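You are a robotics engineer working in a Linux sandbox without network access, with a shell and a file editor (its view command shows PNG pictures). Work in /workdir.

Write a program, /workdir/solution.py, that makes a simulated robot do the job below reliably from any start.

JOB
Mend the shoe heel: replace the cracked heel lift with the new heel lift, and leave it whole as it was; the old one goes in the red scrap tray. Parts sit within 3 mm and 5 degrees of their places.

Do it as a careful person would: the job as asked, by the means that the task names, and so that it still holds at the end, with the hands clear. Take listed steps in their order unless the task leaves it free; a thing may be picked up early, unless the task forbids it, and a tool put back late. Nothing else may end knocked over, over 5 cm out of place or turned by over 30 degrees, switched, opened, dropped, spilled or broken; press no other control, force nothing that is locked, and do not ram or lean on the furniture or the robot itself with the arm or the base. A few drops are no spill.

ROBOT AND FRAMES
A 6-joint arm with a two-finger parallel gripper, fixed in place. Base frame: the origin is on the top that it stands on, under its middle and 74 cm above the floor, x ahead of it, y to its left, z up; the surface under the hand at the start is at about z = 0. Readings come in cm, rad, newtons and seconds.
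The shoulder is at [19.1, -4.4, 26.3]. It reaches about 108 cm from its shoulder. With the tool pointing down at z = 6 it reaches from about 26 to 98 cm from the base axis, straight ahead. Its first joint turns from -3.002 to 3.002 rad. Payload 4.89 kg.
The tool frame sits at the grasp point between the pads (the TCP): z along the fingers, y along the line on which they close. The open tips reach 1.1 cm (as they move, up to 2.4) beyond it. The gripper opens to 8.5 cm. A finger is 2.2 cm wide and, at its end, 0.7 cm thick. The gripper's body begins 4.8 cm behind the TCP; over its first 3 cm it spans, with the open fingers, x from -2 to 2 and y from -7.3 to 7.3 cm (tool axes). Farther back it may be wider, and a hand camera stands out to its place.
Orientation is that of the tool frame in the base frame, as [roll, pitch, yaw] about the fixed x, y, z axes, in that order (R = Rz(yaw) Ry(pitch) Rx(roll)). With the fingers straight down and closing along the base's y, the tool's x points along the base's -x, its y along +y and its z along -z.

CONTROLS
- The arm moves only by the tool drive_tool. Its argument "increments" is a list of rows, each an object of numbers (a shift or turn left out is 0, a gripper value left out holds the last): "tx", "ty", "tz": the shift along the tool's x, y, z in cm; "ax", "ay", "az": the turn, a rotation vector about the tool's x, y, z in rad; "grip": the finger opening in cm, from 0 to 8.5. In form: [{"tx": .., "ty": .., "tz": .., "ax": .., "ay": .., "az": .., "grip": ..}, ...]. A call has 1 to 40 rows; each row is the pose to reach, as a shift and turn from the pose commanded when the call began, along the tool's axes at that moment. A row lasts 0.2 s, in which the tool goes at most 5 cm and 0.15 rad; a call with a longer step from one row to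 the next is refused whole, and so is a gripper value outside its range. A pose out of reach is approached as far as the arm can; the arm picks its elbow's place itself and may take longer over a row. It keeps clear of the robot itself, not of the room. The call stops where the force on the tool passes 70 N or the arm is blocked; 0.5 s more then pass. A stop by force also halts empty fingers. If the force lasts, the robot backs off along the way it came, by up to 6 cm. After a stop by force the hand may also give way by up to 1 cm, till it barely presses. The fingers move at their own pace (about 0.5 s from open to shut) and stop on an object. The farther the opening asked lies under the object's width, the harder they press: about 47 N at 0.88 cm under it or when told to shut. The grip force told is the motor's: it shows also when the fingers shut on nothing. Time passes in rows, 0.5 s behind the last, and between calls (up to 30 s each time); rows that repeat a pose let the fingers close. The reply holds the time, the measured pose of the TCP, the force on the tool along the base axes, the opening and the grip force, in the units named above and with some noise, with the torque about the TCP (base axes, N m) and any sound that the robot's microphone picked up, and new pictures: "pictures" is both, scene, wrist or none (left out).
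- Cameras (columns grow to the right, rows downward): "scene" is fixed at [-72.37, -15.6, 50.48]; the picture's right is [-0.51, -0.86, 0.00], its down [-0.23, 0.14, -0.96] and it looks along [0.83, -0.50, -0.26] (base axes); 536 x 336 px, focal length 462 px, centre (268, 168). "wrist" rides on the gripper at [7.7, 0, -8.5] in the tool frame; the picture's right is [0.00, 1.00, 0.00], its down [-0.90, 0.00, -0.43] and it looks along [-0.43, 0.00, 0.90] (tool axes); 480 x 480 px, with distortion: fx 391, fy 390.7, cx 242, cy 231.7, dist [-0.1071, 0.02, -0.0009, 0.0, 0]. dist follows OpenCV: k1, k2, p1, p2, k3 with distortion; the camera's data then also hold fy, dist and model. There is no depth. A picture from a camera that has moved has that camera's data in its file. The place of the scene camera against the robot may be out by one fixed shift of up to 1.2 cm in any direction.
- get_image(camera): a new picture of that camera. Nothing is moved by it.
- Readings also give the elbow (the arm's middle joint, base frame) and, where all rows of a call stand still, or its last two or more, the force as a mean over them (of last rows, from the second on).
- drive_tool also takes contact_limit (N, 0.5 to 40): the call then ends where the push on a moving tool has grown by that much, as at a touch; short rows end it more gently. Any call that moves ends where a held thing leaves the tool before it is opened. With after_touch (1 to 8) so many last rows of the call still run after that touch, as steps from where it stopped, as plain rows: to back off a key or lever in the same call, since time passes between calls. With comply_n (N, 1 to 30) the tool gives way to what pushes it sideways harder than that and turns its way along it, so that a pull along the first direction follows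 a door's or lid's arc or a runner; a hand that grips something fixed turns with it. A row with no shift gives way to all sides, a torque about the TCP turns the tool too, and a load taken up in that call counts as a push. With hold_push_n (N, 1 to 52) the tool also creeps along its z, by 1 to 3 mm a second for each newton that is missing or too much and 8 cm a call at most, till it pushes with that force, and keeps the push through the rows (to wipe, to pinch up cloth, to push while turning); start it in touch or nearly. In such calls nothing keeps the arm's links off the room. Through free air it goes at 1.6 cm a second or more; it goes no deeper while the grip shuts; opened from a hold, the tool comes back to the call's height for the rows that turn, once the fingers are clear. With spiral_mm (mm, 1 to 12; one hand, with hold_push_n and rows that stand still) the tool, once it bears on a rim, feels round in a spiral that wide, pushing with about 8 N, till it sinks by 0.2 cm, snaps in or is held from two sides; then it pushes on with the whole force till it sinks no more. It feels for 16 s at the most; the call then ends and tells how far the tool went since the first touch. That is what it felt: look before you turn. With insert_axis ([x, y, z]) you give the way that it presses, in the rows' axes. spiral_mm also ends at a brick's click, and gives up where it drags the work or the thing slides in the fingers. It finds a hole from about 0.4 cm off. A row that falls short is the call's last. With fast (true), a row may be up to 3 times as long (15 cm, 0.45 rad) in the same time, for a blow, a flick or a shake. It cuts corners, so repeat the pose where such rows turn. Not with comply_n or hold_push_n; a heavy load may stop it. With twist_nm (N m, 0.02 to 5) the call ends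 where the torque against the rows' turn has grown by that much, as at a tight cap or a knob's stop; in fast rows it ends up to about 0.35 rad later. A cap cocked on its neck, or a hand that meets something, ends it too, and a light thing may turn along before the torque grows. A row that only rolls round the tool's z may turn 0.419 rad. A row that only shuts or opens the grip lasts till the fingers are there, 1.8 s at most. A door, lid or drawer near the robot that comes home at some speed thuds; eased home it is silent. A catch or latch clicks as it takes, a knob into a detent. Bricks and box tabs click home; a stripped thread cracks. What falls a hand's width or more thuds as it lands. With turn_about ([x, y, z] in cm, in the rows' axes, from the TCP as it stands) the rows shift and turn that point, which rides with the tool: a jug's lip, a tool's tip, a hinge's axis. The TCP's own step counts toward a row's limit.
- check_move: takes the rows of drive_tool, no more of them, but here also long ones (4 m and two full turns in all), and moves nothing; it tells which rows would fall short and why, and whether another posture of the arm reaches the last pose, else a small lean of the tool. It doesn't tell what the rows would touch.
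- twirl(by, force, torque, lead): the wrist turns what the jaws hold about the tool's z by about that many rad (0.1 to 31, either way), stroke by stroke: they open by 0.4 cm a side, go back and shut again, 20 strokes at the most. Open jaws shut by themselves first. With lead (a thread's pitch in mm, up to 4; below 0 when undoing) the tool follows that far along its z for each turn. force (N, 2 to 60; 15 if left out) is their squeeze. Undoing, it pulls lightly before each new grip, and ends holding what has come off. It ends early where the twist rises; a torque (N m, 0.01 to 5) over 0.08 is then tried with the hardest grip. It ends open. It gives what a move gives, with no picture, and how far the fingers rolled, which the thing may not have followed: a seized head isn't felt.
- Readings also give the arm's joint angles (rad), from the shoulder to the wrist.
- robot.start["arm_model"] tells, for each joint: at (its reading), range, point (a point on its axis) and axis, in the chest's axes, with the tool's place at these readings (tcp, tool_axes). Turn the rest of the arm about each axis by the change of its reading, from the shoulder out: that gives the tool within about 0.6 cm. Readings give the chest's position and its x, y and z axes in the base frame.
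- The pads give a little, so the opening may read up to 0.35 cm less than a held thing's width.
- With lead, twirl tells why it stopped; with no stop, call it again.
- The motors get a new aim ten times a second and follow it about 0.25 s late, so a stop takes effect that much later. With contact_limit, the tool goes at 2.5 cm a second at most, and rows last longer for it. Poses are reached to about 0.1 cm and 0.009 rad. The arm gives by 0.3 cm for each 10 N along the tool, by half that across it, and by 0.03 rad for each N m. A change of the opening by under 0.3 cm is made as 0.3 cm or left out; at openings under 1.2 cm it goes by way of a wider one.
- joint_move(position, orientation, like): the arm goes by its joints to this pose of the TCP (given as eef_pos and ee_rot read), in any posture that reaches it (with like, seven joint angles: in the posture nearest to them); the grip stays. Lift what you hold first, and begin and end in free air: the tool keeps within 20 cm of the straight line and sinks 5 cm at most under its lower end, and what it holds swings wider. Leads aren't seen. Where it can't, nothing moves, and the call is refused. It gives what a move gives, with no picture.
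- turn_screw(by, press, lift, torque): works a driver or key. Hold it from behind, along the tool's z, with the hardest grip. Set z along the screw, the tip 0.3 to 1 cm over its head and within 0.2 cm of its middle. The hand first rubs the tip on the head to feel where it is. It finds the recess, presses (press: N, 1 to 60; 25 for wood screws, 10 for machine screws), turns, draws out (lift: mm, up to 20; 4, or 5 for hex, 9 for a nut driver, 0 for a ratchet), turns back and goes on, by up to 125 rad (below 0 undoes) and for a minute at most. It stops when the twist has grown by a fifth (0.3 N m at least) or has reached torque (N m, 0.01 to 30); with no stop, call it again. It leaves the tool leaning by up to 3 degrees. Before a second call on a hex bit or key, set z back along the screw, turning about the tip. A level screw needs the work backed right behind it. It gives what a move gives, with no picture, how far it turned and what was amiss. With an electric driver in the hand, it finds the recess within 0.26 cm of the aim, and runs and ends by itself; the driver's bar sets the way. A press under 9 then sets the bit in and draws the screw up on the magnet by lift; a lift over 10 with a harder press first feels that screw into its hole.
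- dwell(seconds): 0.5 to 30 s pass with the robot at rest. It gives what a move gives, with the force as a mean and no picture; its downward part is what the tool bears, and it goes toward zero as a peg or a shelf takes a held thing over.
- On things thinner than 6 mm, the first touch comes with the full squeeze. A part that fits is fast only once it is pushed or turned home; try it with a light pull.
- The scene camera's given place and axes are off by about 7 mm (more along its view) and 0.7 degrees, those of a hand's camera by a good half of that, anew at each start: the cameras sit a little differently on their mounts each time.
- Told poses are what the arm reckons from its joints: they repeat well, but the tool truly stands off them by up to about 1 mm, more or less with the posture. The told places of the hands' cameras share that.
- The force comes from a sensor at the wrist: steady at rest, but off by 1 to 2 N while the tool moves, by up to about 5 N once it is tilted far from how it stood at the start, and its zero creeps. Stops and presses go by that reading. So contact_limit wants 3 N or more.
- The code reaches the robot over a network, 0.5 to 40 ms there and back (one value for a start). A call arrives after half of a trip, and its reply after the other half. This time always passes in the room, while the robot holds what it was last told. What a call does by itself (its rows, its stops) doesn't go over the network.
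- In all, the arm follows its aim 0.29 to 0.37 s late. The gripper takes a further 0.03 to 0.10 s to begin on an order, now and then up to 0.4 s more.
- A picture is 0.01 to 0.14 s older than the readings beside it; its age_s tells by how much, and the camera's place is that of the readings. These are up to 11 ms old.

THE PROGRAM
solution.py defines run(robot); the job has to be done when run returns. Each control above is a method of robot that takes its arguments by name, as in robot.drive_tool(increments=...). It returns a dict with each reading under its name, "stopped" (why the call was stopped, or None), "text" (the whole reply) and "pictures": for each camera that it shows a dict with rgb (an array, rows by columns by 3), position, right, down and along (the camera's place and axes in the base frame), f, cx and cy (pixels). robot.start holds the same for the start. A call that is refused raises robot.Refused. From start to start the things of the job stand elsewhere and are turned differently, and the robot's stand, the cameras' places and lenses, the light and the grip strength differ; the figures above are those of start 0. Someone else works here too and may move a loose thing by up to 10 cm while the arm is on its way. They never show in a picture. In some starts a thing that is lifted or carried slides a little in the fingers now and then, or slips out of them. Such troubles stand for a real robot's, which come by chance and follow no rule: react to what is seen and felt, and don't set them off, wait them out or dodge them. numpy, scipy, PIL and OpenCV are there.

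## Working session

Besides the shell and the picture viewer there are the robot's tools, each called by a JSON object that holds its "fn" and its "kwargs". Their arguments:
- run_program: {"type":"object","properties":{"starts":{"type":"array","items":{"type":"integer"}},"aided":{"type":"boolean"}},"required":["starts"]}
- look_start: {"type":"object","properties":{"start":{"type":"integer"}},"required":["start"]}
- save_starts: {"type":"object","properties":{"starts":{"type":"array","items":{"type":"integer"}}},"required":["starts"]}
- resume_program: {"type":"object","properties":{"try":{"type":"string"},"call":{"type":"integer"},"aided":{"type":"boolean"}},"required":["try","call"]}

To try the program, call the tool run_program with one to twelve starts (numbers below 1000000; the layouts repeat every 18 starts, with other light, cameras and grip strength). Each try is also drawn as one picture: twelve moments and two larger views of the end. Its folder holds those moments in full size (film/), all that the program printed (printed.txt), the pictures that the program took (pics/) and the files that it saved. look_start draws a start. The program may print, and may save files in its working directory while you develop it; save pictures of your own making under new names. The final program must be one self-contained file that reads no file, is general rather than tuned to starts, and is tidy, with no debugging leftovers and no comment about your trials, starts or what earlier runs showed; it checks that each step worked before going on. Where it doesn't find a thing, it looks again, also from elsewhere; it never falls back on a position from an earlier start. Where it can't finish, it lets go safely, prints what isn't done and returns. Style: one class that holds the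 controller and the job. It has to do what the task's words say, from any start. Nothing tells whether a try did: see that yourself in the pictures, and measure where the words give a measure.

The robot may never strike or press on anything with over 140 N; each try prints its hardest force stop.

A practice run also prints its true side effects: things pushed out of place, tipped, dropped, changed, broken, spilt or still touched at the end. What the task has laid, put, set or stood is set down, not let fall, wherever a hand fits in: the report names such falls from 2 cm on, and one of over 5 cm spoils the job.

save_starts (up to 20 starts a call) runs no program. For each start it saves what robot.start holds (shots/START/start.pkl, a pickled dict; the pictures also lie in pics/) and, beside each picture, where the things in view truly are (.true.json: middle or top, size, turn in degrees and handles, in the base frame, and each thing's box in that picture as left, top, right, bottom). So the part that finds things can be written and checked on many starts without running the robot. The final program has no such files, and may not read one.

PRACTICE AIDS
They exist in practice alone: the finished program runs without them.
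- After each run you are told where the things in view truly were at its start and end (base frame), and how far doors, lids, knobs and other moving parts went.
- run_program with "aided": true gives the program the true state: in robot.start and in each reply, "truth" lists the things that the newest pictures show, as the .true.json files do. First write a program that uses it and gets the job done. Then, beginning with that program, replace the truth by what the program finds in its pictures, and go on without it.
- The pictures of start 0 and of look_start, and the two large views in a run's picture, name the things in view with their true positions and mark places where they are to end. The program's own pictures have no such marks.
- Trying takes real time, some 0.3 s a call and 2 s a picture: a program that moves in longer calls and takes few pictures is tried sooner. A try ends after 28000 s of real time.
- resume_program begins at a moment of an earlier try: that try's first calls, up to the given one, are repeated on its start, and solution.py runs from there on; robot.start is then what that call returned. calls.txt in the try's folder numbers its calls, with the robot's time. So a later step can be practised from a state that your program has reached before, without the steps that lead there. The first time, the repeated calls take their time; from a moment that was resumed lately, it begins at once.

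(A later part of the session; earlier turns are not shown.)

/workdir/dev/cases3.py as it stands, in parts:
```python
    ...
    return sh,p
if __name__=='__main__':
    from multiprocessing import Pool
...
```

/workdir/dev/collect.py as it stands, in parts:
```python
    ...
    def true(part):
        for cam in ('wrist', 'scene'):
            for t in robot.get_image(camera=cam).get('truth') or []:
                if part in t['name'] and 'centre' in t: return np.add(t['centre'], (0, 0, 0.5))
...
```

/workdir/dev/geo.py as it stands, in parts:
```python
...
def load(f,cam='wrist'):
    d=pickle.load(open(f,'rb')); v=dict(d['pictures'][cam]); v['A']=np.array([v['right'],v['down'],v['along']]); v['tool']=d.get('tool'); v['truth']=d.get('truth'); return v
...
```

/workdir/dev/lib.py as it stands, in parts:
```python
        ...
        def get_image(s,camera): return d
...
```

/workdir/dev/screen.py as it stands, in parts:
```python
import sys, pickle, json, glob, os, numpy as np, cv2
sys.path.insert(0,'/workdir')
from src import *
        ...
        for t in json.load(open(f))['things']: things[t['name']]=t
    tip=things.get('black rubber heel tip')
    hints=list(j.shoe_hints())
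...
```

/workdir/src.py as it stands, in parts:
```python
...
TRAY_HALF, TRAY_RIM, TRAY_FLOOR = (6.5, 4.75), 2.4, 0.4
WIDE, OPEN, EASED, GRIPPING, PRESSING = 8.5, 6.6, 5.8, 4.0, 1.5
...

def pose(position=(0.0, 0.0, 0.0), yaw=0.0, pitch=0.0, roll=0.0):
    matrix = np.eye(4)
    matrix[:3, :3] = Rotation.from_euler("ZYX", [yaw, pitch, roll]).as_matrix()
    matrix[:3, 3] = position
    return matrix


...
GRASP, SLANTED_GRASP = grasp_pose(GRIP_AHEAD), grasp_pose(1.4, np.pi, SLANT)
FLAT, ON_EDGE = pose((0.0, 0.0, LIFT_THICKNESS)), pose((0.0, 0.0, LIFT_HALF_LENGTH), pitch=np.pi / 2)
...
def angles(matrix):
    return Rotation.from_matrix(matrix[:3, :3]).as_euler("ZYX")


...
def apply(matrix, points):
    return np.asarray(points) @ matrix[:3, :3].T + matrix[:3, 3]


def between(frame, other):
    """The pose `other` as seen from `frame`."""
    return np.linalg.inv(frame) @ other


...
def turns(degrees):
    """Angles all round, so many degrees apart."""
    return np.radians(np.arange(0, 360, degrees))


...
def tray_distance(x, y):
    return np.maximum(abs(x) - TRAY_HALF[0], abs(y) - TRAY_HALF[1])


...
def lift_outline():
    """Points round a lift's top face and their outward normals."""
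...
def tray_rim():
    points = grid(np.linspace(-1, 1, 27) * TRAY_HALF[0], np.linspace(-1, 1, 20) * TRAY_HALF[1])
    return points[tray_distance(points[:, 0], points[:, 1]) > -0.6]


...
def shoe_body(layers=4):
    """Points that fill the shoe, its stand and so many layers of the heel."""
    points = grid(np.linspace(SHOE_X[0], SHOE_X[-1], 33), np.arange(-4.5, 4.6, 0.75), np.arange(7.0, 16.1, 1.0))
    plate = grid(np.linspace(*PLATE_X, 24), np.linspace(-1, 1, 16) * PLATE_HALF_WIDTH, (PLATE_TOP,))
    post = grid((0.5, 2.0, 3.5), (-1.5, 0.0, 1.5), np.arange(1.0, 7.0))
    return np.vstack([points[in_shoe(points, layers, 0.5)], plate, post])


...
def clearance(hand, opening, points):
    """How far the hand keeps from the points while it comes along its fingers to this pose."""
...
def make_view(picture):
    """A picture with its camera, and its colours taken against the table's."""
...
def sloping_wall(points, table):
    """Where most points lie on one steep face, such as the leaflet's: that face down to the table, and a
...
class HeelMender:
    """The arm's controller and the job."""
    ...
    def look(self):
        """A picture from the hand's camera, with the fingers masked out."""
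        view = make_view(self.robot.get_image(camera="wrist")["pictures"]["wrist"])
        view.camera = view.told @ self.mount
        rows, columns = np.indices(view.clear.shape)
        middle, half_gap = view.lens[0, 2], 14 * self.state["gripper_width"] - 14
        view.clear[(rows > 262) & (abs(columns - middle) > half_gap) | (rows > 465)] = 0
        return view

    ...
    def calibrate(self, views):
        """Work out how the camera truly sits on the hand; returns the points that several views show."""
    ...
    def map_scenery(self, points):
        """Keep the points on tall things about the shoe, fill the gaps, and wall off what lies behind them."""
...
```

```bash
cd /workdir && cat > dev/replay.py <<'EOF'
import sys, json, glob, os, numpy as np, cv2
sys.path.insert(0,'/workdir')
import src
from src import *
def pic(path, width=8.5):
    d=json.load(open(path[:-4]+'.json')); d['rgb']=cv2.imread(path)[...,::-1].copy()
    for k in ('right','down','along','position'): d[k]=np.array(d[k])
    v=make_view(d)
    rows, columns = np.indices(v.clear.shape)
    v.clear[(rows > 262) & (abs(columns - v.lens[0,2]) > 14*width-14) | (rows > 465)] = 0
    v.name=os.path.basename(path)
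    return v
def pics(run): return sorted(glob.glob('/workdir/runs/%s/pics/*_wrist.png'%run), key=lambda s:int(os.path.basename(s).split('_')[0]))[1:]
def job(run, shoe, n=8):
    class R:
        start={'eef_pos':[0,0,40],'ee_rot':[0,0,0]}; Refused=RuntimeError
    HeelMender.shoe_hints=lambda s:[]
    j=HeelMender(R()); j.shoe=shoe
    j.survey_views=[pic(p) for p in pics(run)[:n]]
    j.points=j.calibrate(j.survey_views)
    j.map_scenery(j.points)
    return j
def plot(j, path, extra=None):
    im=np.full((700,1400,3),255,np.uint8)
    inv=np.linalg.inv(j.shoe)
    def put(P,col,r=1):
        for x,y,z in apply(inv,P):
            cv2.circle(im,(int(350+x*7),int(350-y*7)),r,col,-1)
            cv2.circle(im,(int(1050+y*7),int(600-z*7)),r,col,-1)
    put(apply(j.shoe,shoe_body()),(200,200,200))
    put(j.scenery,(0,0,255),2); put(j.points,(0,120,0))
    if extra is not None: put(extra,(255,0,0),2)
    cv2.imwrite(path,im)
EOF
python3 - <<'EOF'
import sys; sys.path.insert(0,'/workdir/dev')
from replay import *
j=job('042_start109', pose((70.7,-43.7,14.0),np.radians(-135)))
tray=pose((51.2,-48.4,16.4),np.radians(-135))
print(len(j.points),len(j.scenery))
plot(j,'view/s109.png',apply(tray,tray_rim()))
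EOF
```

```text
833 1523
```

View /workdir/view/s109.png

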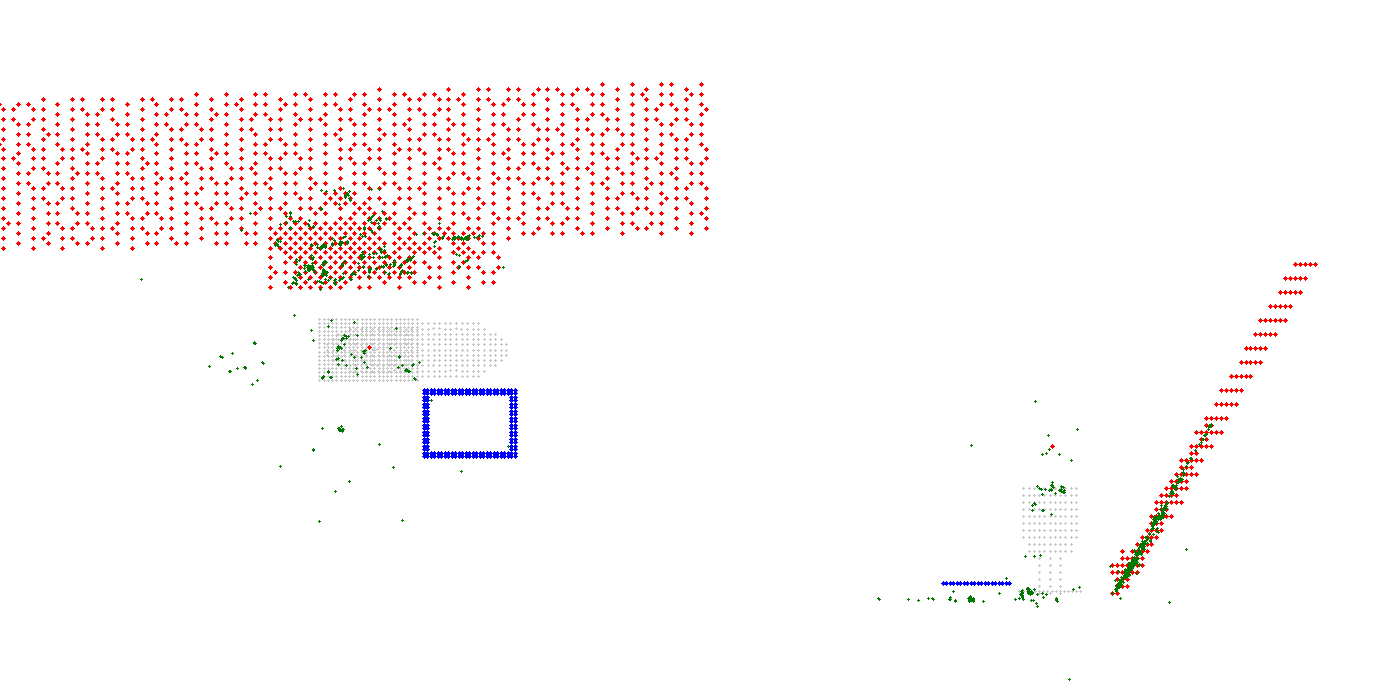

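```bash
cd /workdir && cat > dev/strip.py <<'EOF'
import sys; sys.path.insert(0,'/workdir/dev')
from replay import *
run,t0,t1=sys.argv[1],float(sys.argv[2]),float(sys.argv[3])
calls=[l.split() for l in open('/workdir/runs/%s/calls.txt'%run)]
gets=[(int(c[0]),float(c[1])) for c in calls if c[3]=='get_image']
P=pics(run); tiles=[]
for (n,t),p in zip(gets,P):
    if t0<=t<=t1 and len(tiles)<20:
        im=cv2.resize(cv2.imread(p),(300,300),interpolation=cv2.INTER_AREA)
        cv2.putText(im,'%d %.0fs %s'%(n,t,os.path.basename(p)[:4]),(4,16),0,0.5,(0,255,255),1); tiles.append(im)
tiles+= [np.zeros_like(tiles[0])]*(-len(tiles)%5)
cv2.imwrite('/workdir/view/strip.png',np.vstack([np.hstack(tiles[i:i+5]) for i in range(0,len(tiles),5)]))
EOF
awk '$2>400 && $2<700 && $4=="get_image"{printf "%s(%s) ", $1,$2}' runs/042_start101/calls.txt; python3 dev/strip.py 042_start101 560 760
```

```text
226(410.9) 231(422.0) 236(432.7) 241(442.7) 248(459.3) 259(473.4) 262(478.9) 265(482.4) 268(484.8) 271(497.6) 274(500.7) 277(503.6) 280(507.8) 283(520.6) 286(524.8) 289(528.3) 292(543.5) 295(547.7) 298(551.3) 301(566.9) 304(569.9) 308(574.1) 313(583.0) 316(587.1) 319(589.4) 322(592.3) 325(596.5) 328(610.1) 335(613.2) 338(617.4) 341(621.1) 344(627.7) 347(630.8) 350(634.4) 353(636.7) 356(650.4) 359(653.7) 362(657.2) 365(663.2) 397(678.5) 409(681.4) 413(685.6) 420(694.5) 
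```

View /workdir/view/strip.png

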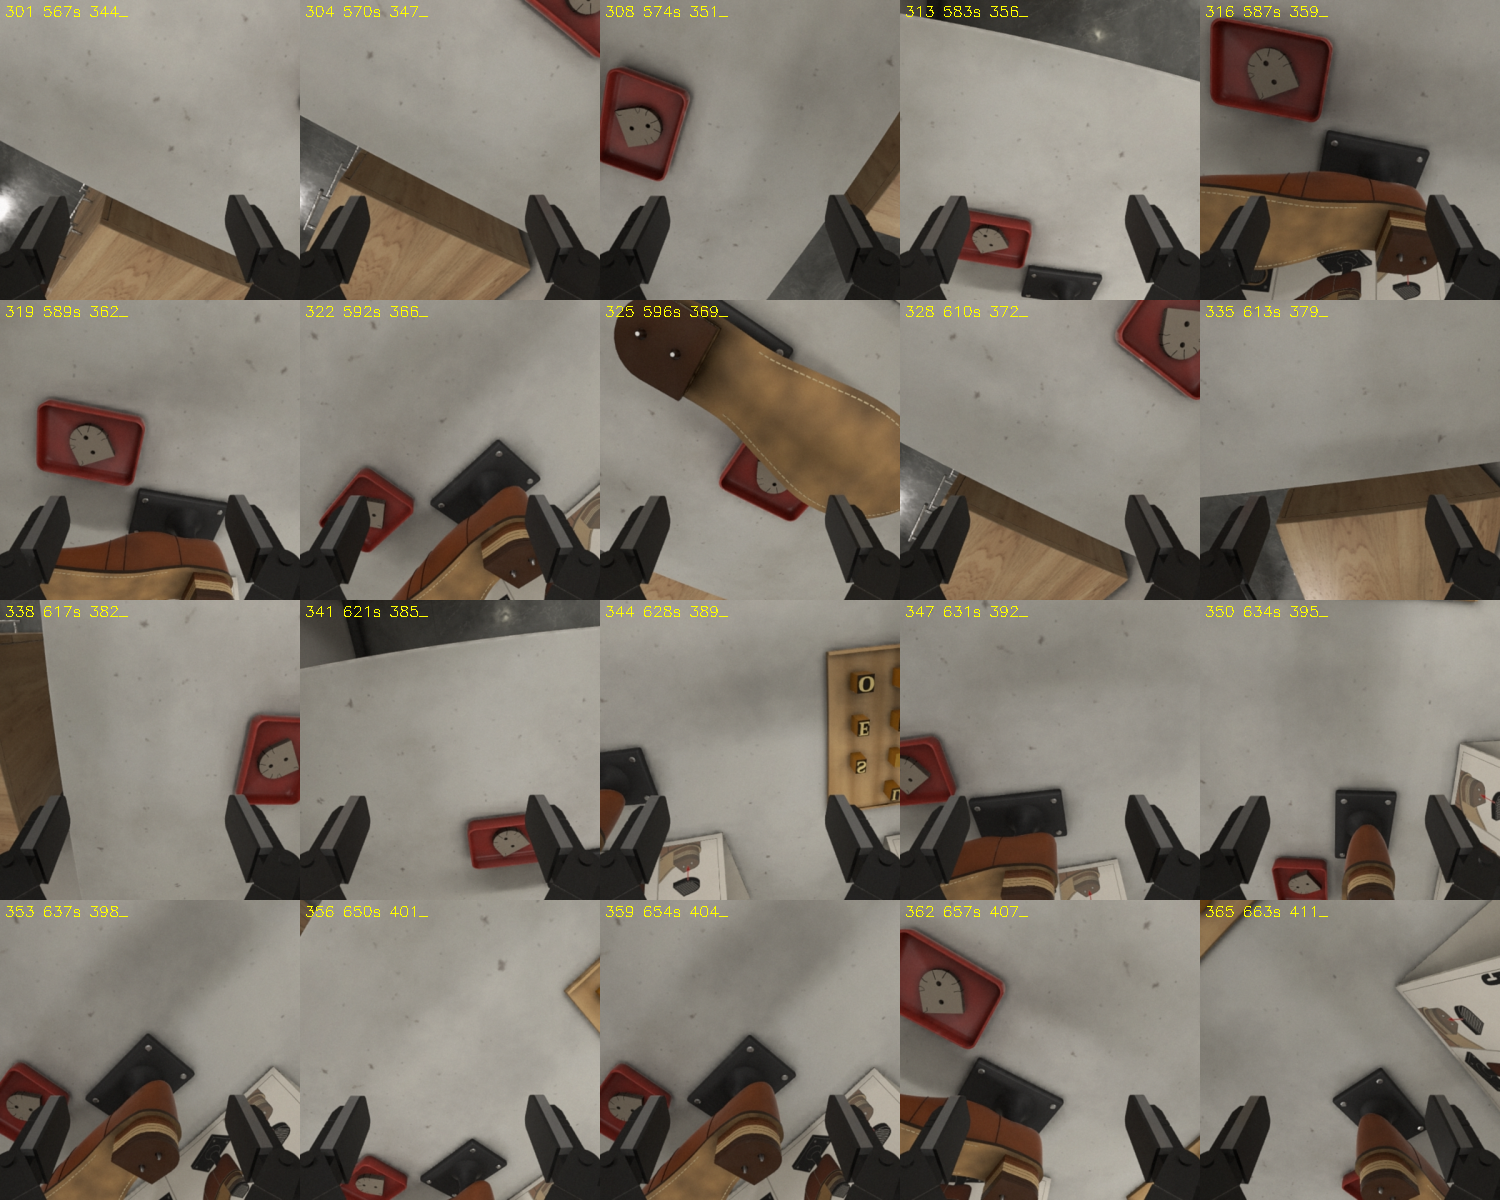

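```bash
cd /workdir && python3 dev/strip.py 042_start101 440 525; sed -n 243,262p runs/042_start101/calls.txt | awk '{printf "%s:%s(%s) ", $1,$4,$2}'; for n in 290 291 292 293 294 295 296 297 298 299 300 301 302 303; do f=runs/042_start101/pics/${n}_wrist.json; [ -f $f ] && echo $n $(tr -d ' \n' < $f | cut -c1-100); done
```

```text
243:check_move(442.8) 244:drive_tool(448.1) 245:drive_tool(450.2) 246:drive_tool(451.4) 247:drive_tool(459.3) 248:get_image(459.3) 249:drive_tool(462.2) 250:drive_tool(464.3) 251:drive_tool(468.3) 252:check_move(468.5) 253:check_move(468.5) 254:check_move(468.6) 255:drive_tool(470.4) 256:drive_tool(472.1) 257:check_move(472.1) 258:drive_tool(473.4) 259:get_image(473.4) 260:check_move(473.6) 261:drive_tool(478.9) 262:get_image(478.9) 299 {"position":[14.17,-65.33,28.63],"right":[-0.7387,-0.674,-0.0043],"down":[-0.6095,0.6652,0.4312],"al
302 {"position":[22.62,-41.7,28.51],"right":[0.9991,0.0425,-0.0012],"down":[0.0386,-0.8983,0.4377],"alon
```

View /workdir/view/strip.png

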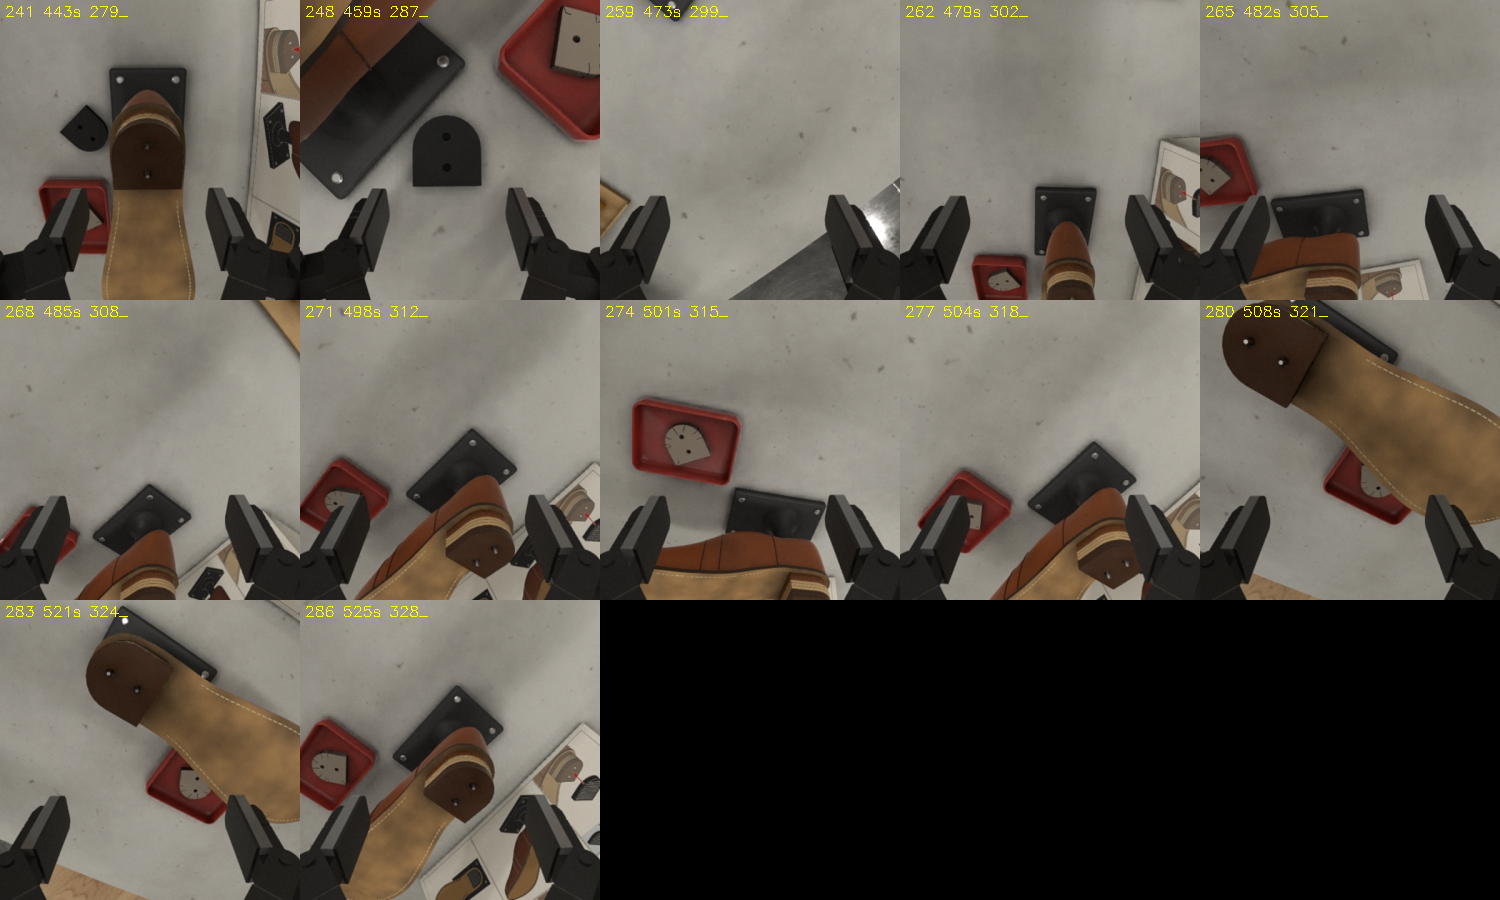

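```bash
cd /workdir && cat > dev/strays.py <<'EOF'
import sys; sys.path.insert(0,'/workdir/dev')
from replay import *
import pickle
from multiprocessing import Pool
def shoe_of(n):
    things={}
    for f in glob.glob('/workdir/shots/%d/pics/*.true.json'%(n%18)):
        for t in json.load(open(f))['things']: things[t['name']]=t
    t=things['black rubber heel tip']
    return pose(np.subtract(t['centre'],(0,0,15.3)),np.radians(t['yaw']))
def one(run):
    try:
        n=int(run.split('start')[1]); shoe=shoe_of(n)
        P=pics(run)[:14]
        k=0
        for p in P:
            z=json.load(open(p[:-4]+'.json'))['position'][2]-shoe[2,3]
            if z<32: break
            k+=1
        if k<6: return None
        j=job(run,shoe,k)
        return run,shoe,j.points
    except Exception as e:
        return None
if __name__=='__main__':
    runs=[r for r in sorted(os.listdir('/workdir/runs')) if 'start' in r and os.path.isdir('/workdir/runs/%s/pics'%r) and int(r[:3])>=12]
    with Pool(os.cpu_count()) as p: out=[o for o in p.map(one,runs) if o]
    pickle.dump(out,open('/workdir/dev/points.pkl','wb')); print(len(runs),len(out))
EOF
nproc; time OMP_NUM_THREADS=1 python3 dev/strays.py; for r in runs/0[23]*; do [ -f $r/log.txt ] && echo $(tail -1 $r/log.txt | awk '{print $2}') $r $(tail -1 $r/printed.txt | cut -c1-12); done | sort -n | tail -12
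```

```text
2
117 16
1252 runs/031_start83 The heel is
1295 runs/027_start65 The heel is
1336 runs/029_start75 The heel is
1355 runs/031_start88 Not done: pr
1379 runs/022_start54 Not done: pr
1443 runs/026_start62 The heel is
1597 runs/029_start76 The heel is
1772 runs/022_start57 Not done: pr
1837 runs/024_start54 The heel is
3171 runs/026_start69 The heel is
3260 runs/027_start64 Not done: pr
4119 runs/029_start74 Not done: pr
real	0m17.925s
user	0m30.763s
sys	0m1.778s
```

```bash
cd /workdir && for r in 104 106; do echo == $r; awk '$4!="check_move"{printf "%s:%s(%s) ", $1,substr($4,1,1),$2}' runs/042_start$r/calls.txt | cut -c300-; echo; done
```

```text
== 104
40:g(65.1) 42:d(68.0) 43:g(68.0) 44:d(74.7) 45:d(76.2) 46:g(76.2) 47:d(78.7) 48:d(80.2) 49:d(82.6) 50:d(84.7) 53:d(87.1) 54:g(87.2) 55:d(94.9) 56:d(98.6) 57:d(100.1) 58:d(103.7) 59:d(106.4) 60:d(107.7) 61:g(107.7) 62:d(110.6) 63:d(112.0) 64:d(114.1) 65:d(116.2) 68:d(117.7) 69:g(117.8) 70:d(125.5) 71:d(129.1) 72:d(130.6) 73:d(134.2) 74:d(136.7) 75:d(137.9) 76:g(138.0) 77:d(141.2) 78:d(142.7) 79:d(145.2) 80:d(147.2) 83:d(149.9) 84:g(149.9) 85:d(157.6) 86:d(161.3) 87:d(162.7) 88:d(166.4) 89:d(169.7) 90:d(170.9) 91:g(170.9) 92:d(174.6) 93:d(176.1) 94:d(179.0) 95:d(181.0) 97:d(184.1) 98:g(184.1) 100:d(190.2) 101:g(190.2) 103:d(193.7) 104:g(193.8) 106:d(195.5) 107:d(202.0) 110:d(205.2) 111:d(209.9) 112:g(209.9) 113:d(217.6) 114:d(221.3) 115:d(222.8) 116:d(226.4) 118:d(227.8) 119:d(229.0) 120:d(235.7) 121:g(235.7) 122:d(238.6) 123:d(240.1) 124:d(243.8) 126:d(248.8) 127:g(248.9) 129:d(254.9) 130:g(254.9) 132:d(258.5) 133:g(258.5) 135:d(260.4) 136:d(267.8) 137:d(271.5) 138:d(273.0) 139:d(276.4) 140:d(277.9) 142:d(279.2) 143:g(279.2) 144:d(280.7) 146:d(282.0) 147:g(282.0) 149:d(286.3) 150:g(286.3) 153:d(291.7) 154:g(291.7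) 156:d(301.0) 157:d(302.5) 158:d(309.1) 159:g(309.1) 160:d(312.1) 161:d(313.5) 162:d(317.2) 163:d(320.4) 164:g(320.5) 165:d(322.9) 166:d(330.0) 167:d(331.5) 168:d(333.5) 169:g(333.6) 171:d(336.9) 172:d(338.2) 173:d(344.9) 174:g(344.9) 175:d(347.8) 176:d(349.2) 177:d(352.9) 178:d(355.4) 179:g(355.4) 180:d(358.0) 181:d(363.6) 182:d(365.1) 183:d(366.9) 184:g(367.0) 186:d(369.5) 187:d(370.8) 188:d(377.4) 189:g(377.5) 190:d(380.6) 191:d(382.0) 192:d(385.7) 193:d(387.2) 194:g(387.2) 195:d(389.7) 196:d(394.0) 197:d(395.5) 198:d(397.2) 199:g(397.2) 201:d(399.9) 202:d(401.2) 203:d(407.9) 204:g(407.9) 205:d(411.0) 206:d(413.1) 207:d(416.8) 208:d(419.0) 209:g(419.0) 210:d(421.5) 211:d(424.4) 212:d(425.8) 213:d(427.5) 214:g(427.5) 215:d(428.8) 216:d(430.4) 217:d(434.3) 218:d(435.7) 219:d(437.2) 220:d(438.6) 221:d(440.1) 222:d(441.4) 223:d(442.6) 224:d(443.9) 225:d(448.2) 226:d(449.7) 227:d(451.6) 228:g(451.6) 229:d(452.9) 231:d(456.2) 232:g(456.2) 233:d(457.7) 235:d(459.0) 236:g(459.0) 238:d(463.2) 239:g(463.3) 241:d(466.2) 242:g(466.2) 244:d(476.3) 

== 106
 42:g(59.0) 44:d(62.6) 45:g(62.6) 46:d(69.9) 47:d(71.3) 48:g(71.3) 49:d(73.8) 50:d(75.3) 51:d(77.8) 52:d(79.8) 55:d(82.4) 56:g(82.4) 57:d(90.1) 58:d(93.7) 59:d(95.2) 60:d(98.9) 61:d(101.9) 62:d(103.2) 63:g(103.2) 64:d(106.1) 65:d(107.6) 66:d(109.6) 67:d(111.7) 70:d(114.8) 71:g(114.8) 72:d(122.5) 73:d(126.3) 74:d(127.8) 75:d(131.6) 76:d(134.1) 77:d(135.4) 78:g(135.4) 79:d(138.7) 80:d(140.1) 81:d(142.6) 82:d(144.7) 85:d(147.4) 86:g(147.4) 87:d(155.2) 88:d(158.8) 89:d(160.2) 90:d(163.9) 91:d(167.6) 92:d(168.8) 93:g(168.8) 94:d(172.5) 95:d(174.0) 96:d(176.9) 97:d(178.9) 99:d(180.2) 100:g(180.2) 102:d(185.7) 103:g(185.7) 105:d(189.8) 106:g(189.8) 108:d(195.9) 109:d(203.4) 110:d(207.2) 111:d(208.8) 112:d(212.3) 113:d(213.8) 115:d(215.1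) 116:g(215.1) 117:d(216.5) 119:d(217.8) 120:g(217.8) 122:d(222.0) 123:g(222.0) 125:d(229.2) 126:g(229.2) 128:d(237.2) 129:d(238.7) 130:d(245.3) 131:g(245.3) 132:d(248.4) 133:d(249.9) 134:d(253.6) 135:d(259.6) 136:g(259.7) 137:d(262.2) 138:d(269.1) 139:d(270.6) 140:d(272.7) 141:g(272.7) 143:d(276.4) 144:d(277.7) 145:d(284.3) 146:g(284.3) 147:d(287.4) 148:d(288.9) 149:d(290.4) 150:d(294.0) 151:d(295.5) 153:d(296.8) 154:g(296.8) 156:d(299.0) 157:g(299.0) 159:d(303.1) 160:g(303.1) 162:d(306.7) 163:g(306.7) 165:d(317.1) 166:d(318.6) 167:d(325.3) 168:g(325.3) 169:d(328.4) 170:d(329.9) 171:d(333.5) 172:d(336.6) 173:g(336.6) 174:d(339.1) 175:d(344.9) 176:d(346.4) 177:d(348.3) 178:g(348.3) 180:d(350.9) 181:d(352.4) 182:d(359.0) 183:g(359.0) 184:d(362.1) 185:d(363.6) 186:d(367.3) 187:d(370.1) 188:g(370.2) 189:d(372.6) 190:d(377.0) 191:d(378.5) 192:d(380.1) 193:g(380.1) 195:d(383.3) 196:d(384.5) 197:d(391.2) 198:g(391.2) 199:d(394.3) 200:d(396.4) 201:d(400.1) 202:d(402.6) 203:g(402.6) 204:d(405.1) 205:d(408.1) 206:d(409.5) 207:d(411.2) 208:g(411.2) 209:d(412.5) 210:d(414.1) 211:d(418.4) 212:d(419.9) 213:d(421.4) 214:d(422.8) 215:d(424.3) 216:d(425.7) 217:d(427.0) 218:d(428.3) 219:d(429.5) 220:d(434.0) 221:d(435.5) 222:d(437.1) 223:g(437.1) 224:d(438.4) 226:d(440.7) 227:g(440.7) 228:d(442.2) 230:d(443.5) 231:g(443.5) 233:d(447.7) 234:g(447.7) 236:d(451.3) 237:g(451.3) 240:d(462.5) 
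```

```bash
cd /workdir && cp solution.py dev/sol_keep.py && cat > solution.py <<'EOF'
import numpy as np, cv2
def run(robot):
    print(robot.start["text"][:900])
    robot.get_image(camera="wrist")
    robot.get_image(camera="scene")
EOF
ls runs/029_start76 | head -5; ls runs/041_start1002 | head -8;  ls runs/041_start1002/pics | head -8; ls -d runs/*/pics | wc -l; ls runs/*/v004.pkl | wc -l; df -h /workdir | tail -1
```

```text
calls.txt
film
film.png
log.txt
pics
calls.txt
film
film.png
log.txt
pics
printed.txt
solution.py
start.pkl
000_scene.json
000_scene.png
000_wrist.json
000_wrist.png
005_wrist.json
005_wrist.png
008_wrist.json
008_wrist.png
141
69
/dev/vda        252G   14G   69G  17% /
```

{"fn": "resume_program", "kwargs": {"try": "042_start104", "call": 107}}

```text
start 104: the program ran to its end; ended at 202 s after 2 calls; force stops 0; side effects: heel worn is still touched; picture: runs/043_start104/film.png
truly, at the start (base frame, cm): new heel lift middle [46.8, 23.9, 0.5], turned -11.0 degrees; pale heel lift middle [65.9, 25.9, 13.3], turned 0.0 degrees; dark heel lift middle [65.9, 25.9, 14.3], turned 0.0 degrees; black rubber heel tip middle [65.9, 25.9, 15.3], turned 0.0 degrees; cracked heel lift middle [65.9, 25.9, 12.3], turned 0.0 degrees; heel scrap top [83.0, 15.4, 0.4], turned 0.0 degrees
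truly, at the end (base frame, cm): new heel lift middle [46.8, 23.9, 0.5], turned -11.0 degrees; pale heel lift middle [58.0, 5.9, 0.5], turned 1.0 degrees; dark heel lift middle [68.0, 13.9, 0.5], turned 0.0 degrees; black rubber heel tip middle [55.9, 15.9, 0.5], turned 0.0 degrees; cracked heel lift middle [83.1, 15.5, 4.9], turned 90.0 degrees; heel scrap top [83.0, 15.4, 0.4], turned 0.0 degrees; red scrap tray middle [83.0, 15.4, 1.2], turned 0.0 degrees; leaflet middle [66.1, 44.4, 13.3], turned 5.0 degrees
time_s: 202.0
eef_pos: [83.08, 16.31, 6.76]
ee_rot: [3.14, 0.005, -1.567]
wrist_force: [-0.6, -0.4, 0.4]
moment: [0.11, -0.04, 0.05]
gripper_width: 5.0
grasp_force: 35.8
joint angles: [0.037, 0.937, 0.0, 1.185, 2.121, 1.566, -1.539]
elbow: [40.19, 1.9, 51.51]
joints allow a turn about the tool's z of: [4.538, -1.396]
chest position: [0.0, -0.0, 26.3]
chest axes: [[1.0, 0.0, 0.0], [0.0, 1.0, 0.0], [0.0, 0.0, 1.0]]
stopped in row 30: the force on the tool changed by as much as was asked; the commanded pose now lies on the row's line, as far along as the tool got
```

View /workdir/runs/043_start104/film.png

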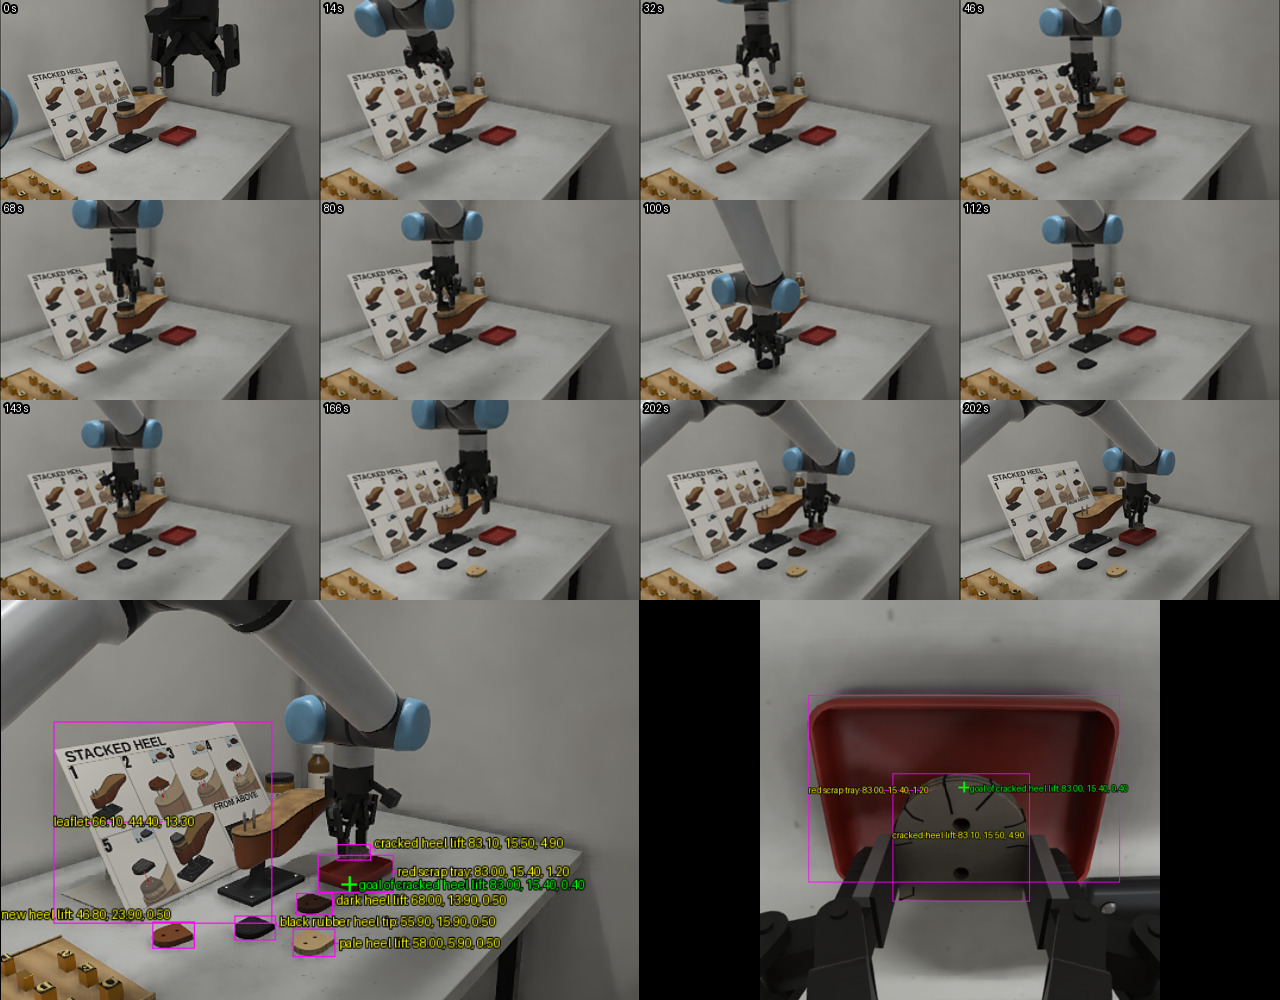

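```bash
cd /workdir && cp dev/sol_keep.py solution.py; ls runs/043_start104/pics runs/043_start104/film; for n in $(ls runs/042_start104/pics | grep wrist.json | cut -d_ -f1 | sort -n | sed -n 17,27p); do echo $n $(tr -d ' \n' < runs/042_start104/pics/${n}_wrist.json | cut -c1-110); done; ls runs/041_start1002 | tr '\n' ' ' | cut -c1-300; python3 - <<'EOF'
import sys; sys.path.insert(0,'/workdir/dev')
from replay import *
for run in ('041_start1002','029_start76'):
    P=pics(run)[:10]; print([ (os.path.basename(p), json.load(open(p[:-4]+'.json'))['position'][2]) for p in P])
EOF
```

```text
runs/043_start104/film:
00_0s.png
01_14s.png
02_32s.png
03_46s.png
04_68s.png
05_80s.png
06_100s.png
07_112s.png
08_143s.png
09_166s.png
10_202s.png
11_202s.png

runs/043_start104/pics:
134_wrist.json
134_wrist.png
135_scene.json
135_scene.png
086 {"position":[61.07,14.07,29.09],"right":[0.0022,1.0,0.0011],"down":[0.9039,-0.0025,0.4276],"along":[0.4276,0.0
095 {"position":[59.03,26.02,29.03],"right":[0.0015,1.0,0.0023],"down":[0.9044,-0.0023,0.4268],"along":[0.4268,0.0
104 {"position":[50.8,6.06,29.0],"right":[-0.0005,1.0,0.0015],"down":[0.8998,-0.0001,0.4364],"along":[0.4364,0.001
113 {"position":[58.99,25.98,29.09],"right":[0.0003,1.0,0.0045],"down":[0.9021,-0.0022,0.4313],"along":[0.4313,0.0
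121 {"position":[78.86,15.65,29.04],"right":[0.0003,1.0,-0.0031],"down":[0.9008,0.0011,0.4343],"along":[0.4343,-0.
125 {"position":[86.85,14.2,29.02],"right":[-0.3415,-0.9399,-0.0002],"down":[-0.8495,0.3085,0.428],"along":[-0.402
128 {"position":[82.42,11.58,29.01],"right":[-0.9856,0.1692,0.0004],"down":[0.1527,0.8884,0.4331],"along":[0.0729,
137 {"position":[40.88,8.0,28.88],"right":[-0.0056,1.0,0.0034],"down":[0.9007,0.0035,0.4345],"along":[0.4344,0.005
148 {"position":[40.98,8.05,15.43],"right":[0.0023,1.0,0.0075],"down":[0.9037,-0.0052,0.4283],"along":[0.4283,0.00
155 {"position":[78.94,15.42,29.08],"right":[-0.0067,1.0,0.0002],"down":[0.9013,0.0059,0.4331],"along":[0.4331,0.0
158 {"position":[86.91,14.13,29.02],"right":[-0.3384,-0.941,-0.0035],"down":[-0.8508,0.3045,0.4284],"along":[-0.40
calls.txt film film.png log.txt pics printed.txt solution.py start.pkl v004.pkl v007.pkl v011.pkl v014.pkl v017.pkl v020.pkl v023.pkl v026.pkl v029.pkl v037.pkl v041.pkl v044.pkl v047.pkl v050.pkl v058.pkl v061.pkl v064.pkl v067.pkl v070.pkl v073.pkl v076.pkl v079.pkl v087.pkl v094.pkl v102.pkl v109
[('005_wrist.png', 73.78), ('008_wrist.png', 73.79), ('013_wrist.png', 65.91), ('016_wrist.png', 45.07), ('020_wrist.png', 49.33), ('023_wrist.png', 49.32), ('027_wrist.png', 49.31), ('030_wrist.png', 49.27), ('034_wrist.png', 49.3), ('045_wrist.png', 43.05)]
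[('005_wrist.png', 49.52), ('008_wrist.png', 49.49), ('012_wrist.png', 31.85), ('015_wrist.png', 35.93), ('019_wrist.png', 35.91), ('023_wrist.png', 35.94), ('026_wrist.png', 36.04), ('030_wrist.png', 36.0), ('041_wrist.png', 28.95), ('046_wrist.png', 29.05)]
```

```bash
cd /workdir && cat > dev/trayroom.py <<'EOF'
import sys; sys.path.insert(0,'/workdir')
from src import *
def table(tray, body, ys=(-0.8,0,0.8), top=8):
    obstacles=np.vstack([body,apply(tray,tray_rim())]); out=[]
    in_hand=np.linalg.inv(GRASP)
    for x,y,yaw in product((-2,-1,0,1,2),ys,turns(30)):
        place=pose((x,y,TRAY_FLOOR-TRAY_RIM),yaw)@FLAT
        goal=tray@place@np.linalg.inv(in_hand)
        inside=-tray_distance(*apply(place,lift_outline()[0]).T[:2]).max()-0.5
        c=clearance(goal,EASED,obstacles); room=min(c,inside)
        if room>0: out.append((0.6*np.hypot(x,y)-min(room,1.2),x,y,np.degrees(yaw),c,inside,clearance(goal,EASED,body)))
    for r in sorted(out)[:top]: print('  cost %.2f x %.1f y %.1f yaw %.0f clear %.2f inside %.2f shoe %.2f'%r)
if __name__=='__main__':
    b=shoe_body(0); print('widest', [(round(x,1),abs(b[abs(b[:,0]-x)<0.45][:,1][b[abs(b[:,0]-x)<0.45][:,2]>6.5]).max()) for x in (0,6,10,14.5,16,18,21)])
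    table(pose((17.1,-10.5,2.4)),b)
EOF
python3 dev/trayroom.py; python3 - <<'EOF'
import glob,json,numpy as np,sys
sys.path.insert(0,'/workdir/dev'); from strays import *
for n in range(18):
    things={}
    for f in glob.glob('/workdir/shots/%d/pics/*.true.json'%n):
        for t in json.load(open(f))['things']: things[t['name']]=t
    t=things['heel scrap']; p=between(shoe_of(n),pose(t['top'],np.radians(t['yaw'])))
    print(n,p[:2,3].round(1),round(np.degrees(angles(p)[0])),end='; ')
EOF
```

```text
widest [(0, np.float64(3.0)), (6, np.float64(3.0)), (10, np.float64(3.75)), (14.5, np.float64(3.75)), (16, np.float64(3.75)), (18, np.float64(3.75)), (21, np.float64(2.25))]
  cost -0.50 x 0.0 y 0.0 yaw 120 clear 0.50 inside 0.90 shoe 0.50
  cost -0.45 x 0.0 y 0.0 yaw 90 clear 0.45 inside 1.65 shoe 0.45
  cost -0.40 x 0.0 y 0.0 yaw 60 clear 0.40 inside 0.90 shoe 0.40
  cost -0.38 x 0.0 y -0.8 yaw 60 clear 0.91 inside 0.86 shoe 1.16
  cost -0.38 x 0.0 y -0.8 yaw 120 clear 0.91 inside 0.86 shoe 1.21
  cost -0.37 x 0.0 y -0.8 yaw 90 clear 1.25 inside 0.85 shoe 1.25
  cost -0.10 x -1.0 y -0.8 yaw 60 clear 0.91 inside 0.86 shoe 1.14
  cost -0.10 x 1.0 y -0.8 yaw 120 clear 0.91 inside 0.86 shoe 1.16
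0 [ 17.1 -10.5] 0; 1 [ 17.1 -10.5] 0; 2 [ 17.1 -10.5] 0; Traceback (most recent call last):
  File "<stdin>", line 7, in <module>
KeyError: 'heel scrap'
```

```bash
cd /workdir && sed -i 's/if z<32: break/if z<30: break/' dev/strays.py && time OMP_NUM_THREADS=1 python3 dev/strays.py && cat > dev/strays2.py <<'EOF'
import sys; sys.path.insert(0,'/workdir/dev')
from replay import *
import pickle
data=pickle.load(open('/workdir/dev/points.pkl','rb'))
class R:
    start={'eef_pos':[0,0,40],'ee_rot':[0,0,0]}; Refused=RuntimeError
HeelMender.shoe_hints=lambda s:[]
bad=0; sizes=[]
for run,shoe,points in data:
    j=HeelMender(R()); j.shoe=shoe
    try: j.map_scenery(points)
    except Exception as e: print(run,'ERR',e); continue
    s=apply(np.linalg.inv(shoe),j.scenery); sizes.append(len(s))
    near=s[(s[:,1]<6+0.3*s[:,2])&(np.hypot(s[:,0],s[:,1])<50)]
    if len(near) or len(s)<900:
        bad+=1; print(run,len(points),len(s),len(near),near.mean(axis=0).round(1) if len(near) else '',np.ptp(near,axis=0).round(0) if len(near) else '')
print(bad,len(data),min(sizes))
EOF
python3 dev/strays2.py
```

```text
118 104
012_start0 1199 1513 43 [-42.4   9.   16.3] [18.  8. 12.]
012_start6 926 1747 23 [41.9  9.2 13.7] [31.  6. 19.]
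012_start8 736 1451 36 [44.1  8.8 16.7] [13.  8. 14.]
013_start13 604 1368 9 [-46.    9.2  13.3] [6. 2. 4.]
014_start17 865 1671 76 [-39.8   8.8  17.3] [35. 13. 32.]
016_start18 1237 1520 51 [-37.3   8.4  14.2] [40.  9. 25.]
016_start24 530 1393 15 [43.5  9.6 14.7] [8. 4. 8.]
016_start31 523 1356 9 [-46.3   9.2  13.3] [6. 2. 4.]
017_start36 893 1363 46 [-42.1   9.   16.5] [17.  9. 14.]
017_start49 495 1282 6 [-46.4   9.1  12.7] [5. 2. 2.]
018_start49 516 1349 23 [-20.4   8.4  19.2] [47.  3. 13.]
020_start49 559 1372 9 [-46.2   9.2  13.3] [6. 2. 4.]
021_start49 530 1324 8 [-46.7   9.2  13.2] [6. 2. 4.]
021_start50 1162 1856 2 [ 11.6 -14.4   4. ] [1. 1. 0.]
022_start49 588 1359 14 [-28.2   9.2  14.6] [46.  2.  6.]
022_start52 593 1398 2 [48.   9.5 12. ] [1. 0. 0.]
022_start54 1037 1525 62 [-38.7   8.9  15.6] [36. 10. 27.]
026_start60 1004 1782 14 [43.8  9.6 14.9] [7. 4. 8.]
026_start62 700 1543 33 [43.2  9.3 16.8] [13.  8. 12.]
027_start70 519 1484 1 [47.3  9.5 12. ] [0. 0. 0.]
029_start71 770 1631 68 [-40.6   8.7  17. ] [35. 12. 29.]
030_start78 780 1588 23 [44.7  9.5 15.5] [11.  6. 10.]
030_start80 718 1657 38 [43.4  9.3 16.7] [14.  8. 12.]
031_start85 866 1466 6 [-46.1   9.4  13. ] [4. 2. 2.]
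032_start89 874 1643 62 [-41.1   8.8  17.3] [35. 11. 30.]
035_start90 1348 1599 57 [-40.5   9.1  16.5] [34. 10. 28.]
041_start1008 926 1363 48 [-40.5   8.9  15.6] [36.  8. 20.]
041_start1014 899 1934 15 [43.6  9.5 14.7] [8. 4. 8.]
041_start1021 698 1464 12 [-45.6   9.3  13.8] [7. 4. 6.]
041_start1073 1133 1496 7 [-32.8   1.1   3.6] [2. 2. 1.]
041_start1096 707 1534 15 [-35.9  -4.6   3.3] [6. 1. 1.]
042_start103 553 1290 8 [-46.2   9.4  13.2] [7. 2. 4.]
042_start107 1049 1816 71 [-40.1   8.5  17. ] [32. 13. 32.]
042_start109 833 1523 1 [ 2.8  0.4 22. ] [0. 0. 0.]
34 104 1246
real	1m54.576s
user	3m25.947s
sys	0m9.830s
```

```bash
cd /workdir && cat > dev/strays3.py <<'EOF'
import sys; sys.path.insert(0,'/workdir/dev')
from replay import *
import pickle
data=pickle.load(open('/workdir/dev/points.pkl','rb'))
body=cKDTree(shoe_body()); foot=cKDTree(shoe_body()[:,:2])
for column,radius,count in ((False,2.5,3),(True,2.5,3),(True,4.0,6),(True,4.0,8),(True,5.0,10)):
    print('==',column,radius,count); kept=[]; walls=0; spans=[]
    for run,shoe,points in data:
        p=apply(np.linalg.inv(shoe),points)
        p=p[(p[:,2]>2.8)&(p[:,2]<40)]
        p=p[foot.query(p[:,:2])[0]>3.5] if column else p[body.query(p)[0]>3.5]
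        p=np.unique(np.round(p/0.7),axis=0)*0.7
        p=p[cKDTree(p).query_ball_point(p,radius,return_length=True)>count]
        kept.append(len(p)); walls+=len(sloping_wall(p,0.0))>0; spans.append(np.ptp(p[p[:,1]>6][:,0]))
        near=p[(p[:,1]<5+0.3*p[:,2])&(np.hypot(p[:,0],p[:,1])<30)]
        if len(near): print('  ',run,len(near),near.mean(axis=0).round(1))
    print('  kept min/median',min(kept),np.median(kept),'walls',walls,'span min/median',round(min(spans),1),np.median(spans).round(1))
EOF
python3 dev/strays3.py
```

```text
== False 2.5 3
   017_start37 4 [-0.4 -0.2 24.7]
   018_start49 5 [-3.2  7.4 24.1]
   021_start50 2 [ 11.2 -14.4   3.5]
   022_start49 9 [-3.2  8.4 19.4]
   042_start109 1 [ 2.1  0.  21.7]
  kept min/median 87 182.5 walls 104 span min/median 16.8 30.1
== True 2.5 3
   021_start50 2 [ 11.2 -14.4   3.5]
   022_start49 5 [-3.8  9.  16. ]
  kept min/median 87 182.5 walls 104 span min/median 16.8 30.1
== True 4.0 6
   022_start49 2 [-3.5  9.1 16.4]
   042_start107 1 [-16.1   5.6   4.2]
  kept min/median 93 183.0 walls 104 span min/median 16.8 29.4
== True 4.0 8
   042_start107 1 [-16.1   5.6   4.2]
  kept min/median 80 170.5 walls 104 span min/median 16.1 28.0
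== True 5.0 10
   012_start0 1 [-11.9   6.3   7. ]
   035_start90 1 [-10.5   7.    7. ]
   041_start1008 1 [-10.5   7.    7. ]
   042_start107 1 [-16.1   5.6   4.2]
  kept min/median 87 176.5 walls 104 span min/median 16.8 28.7
```

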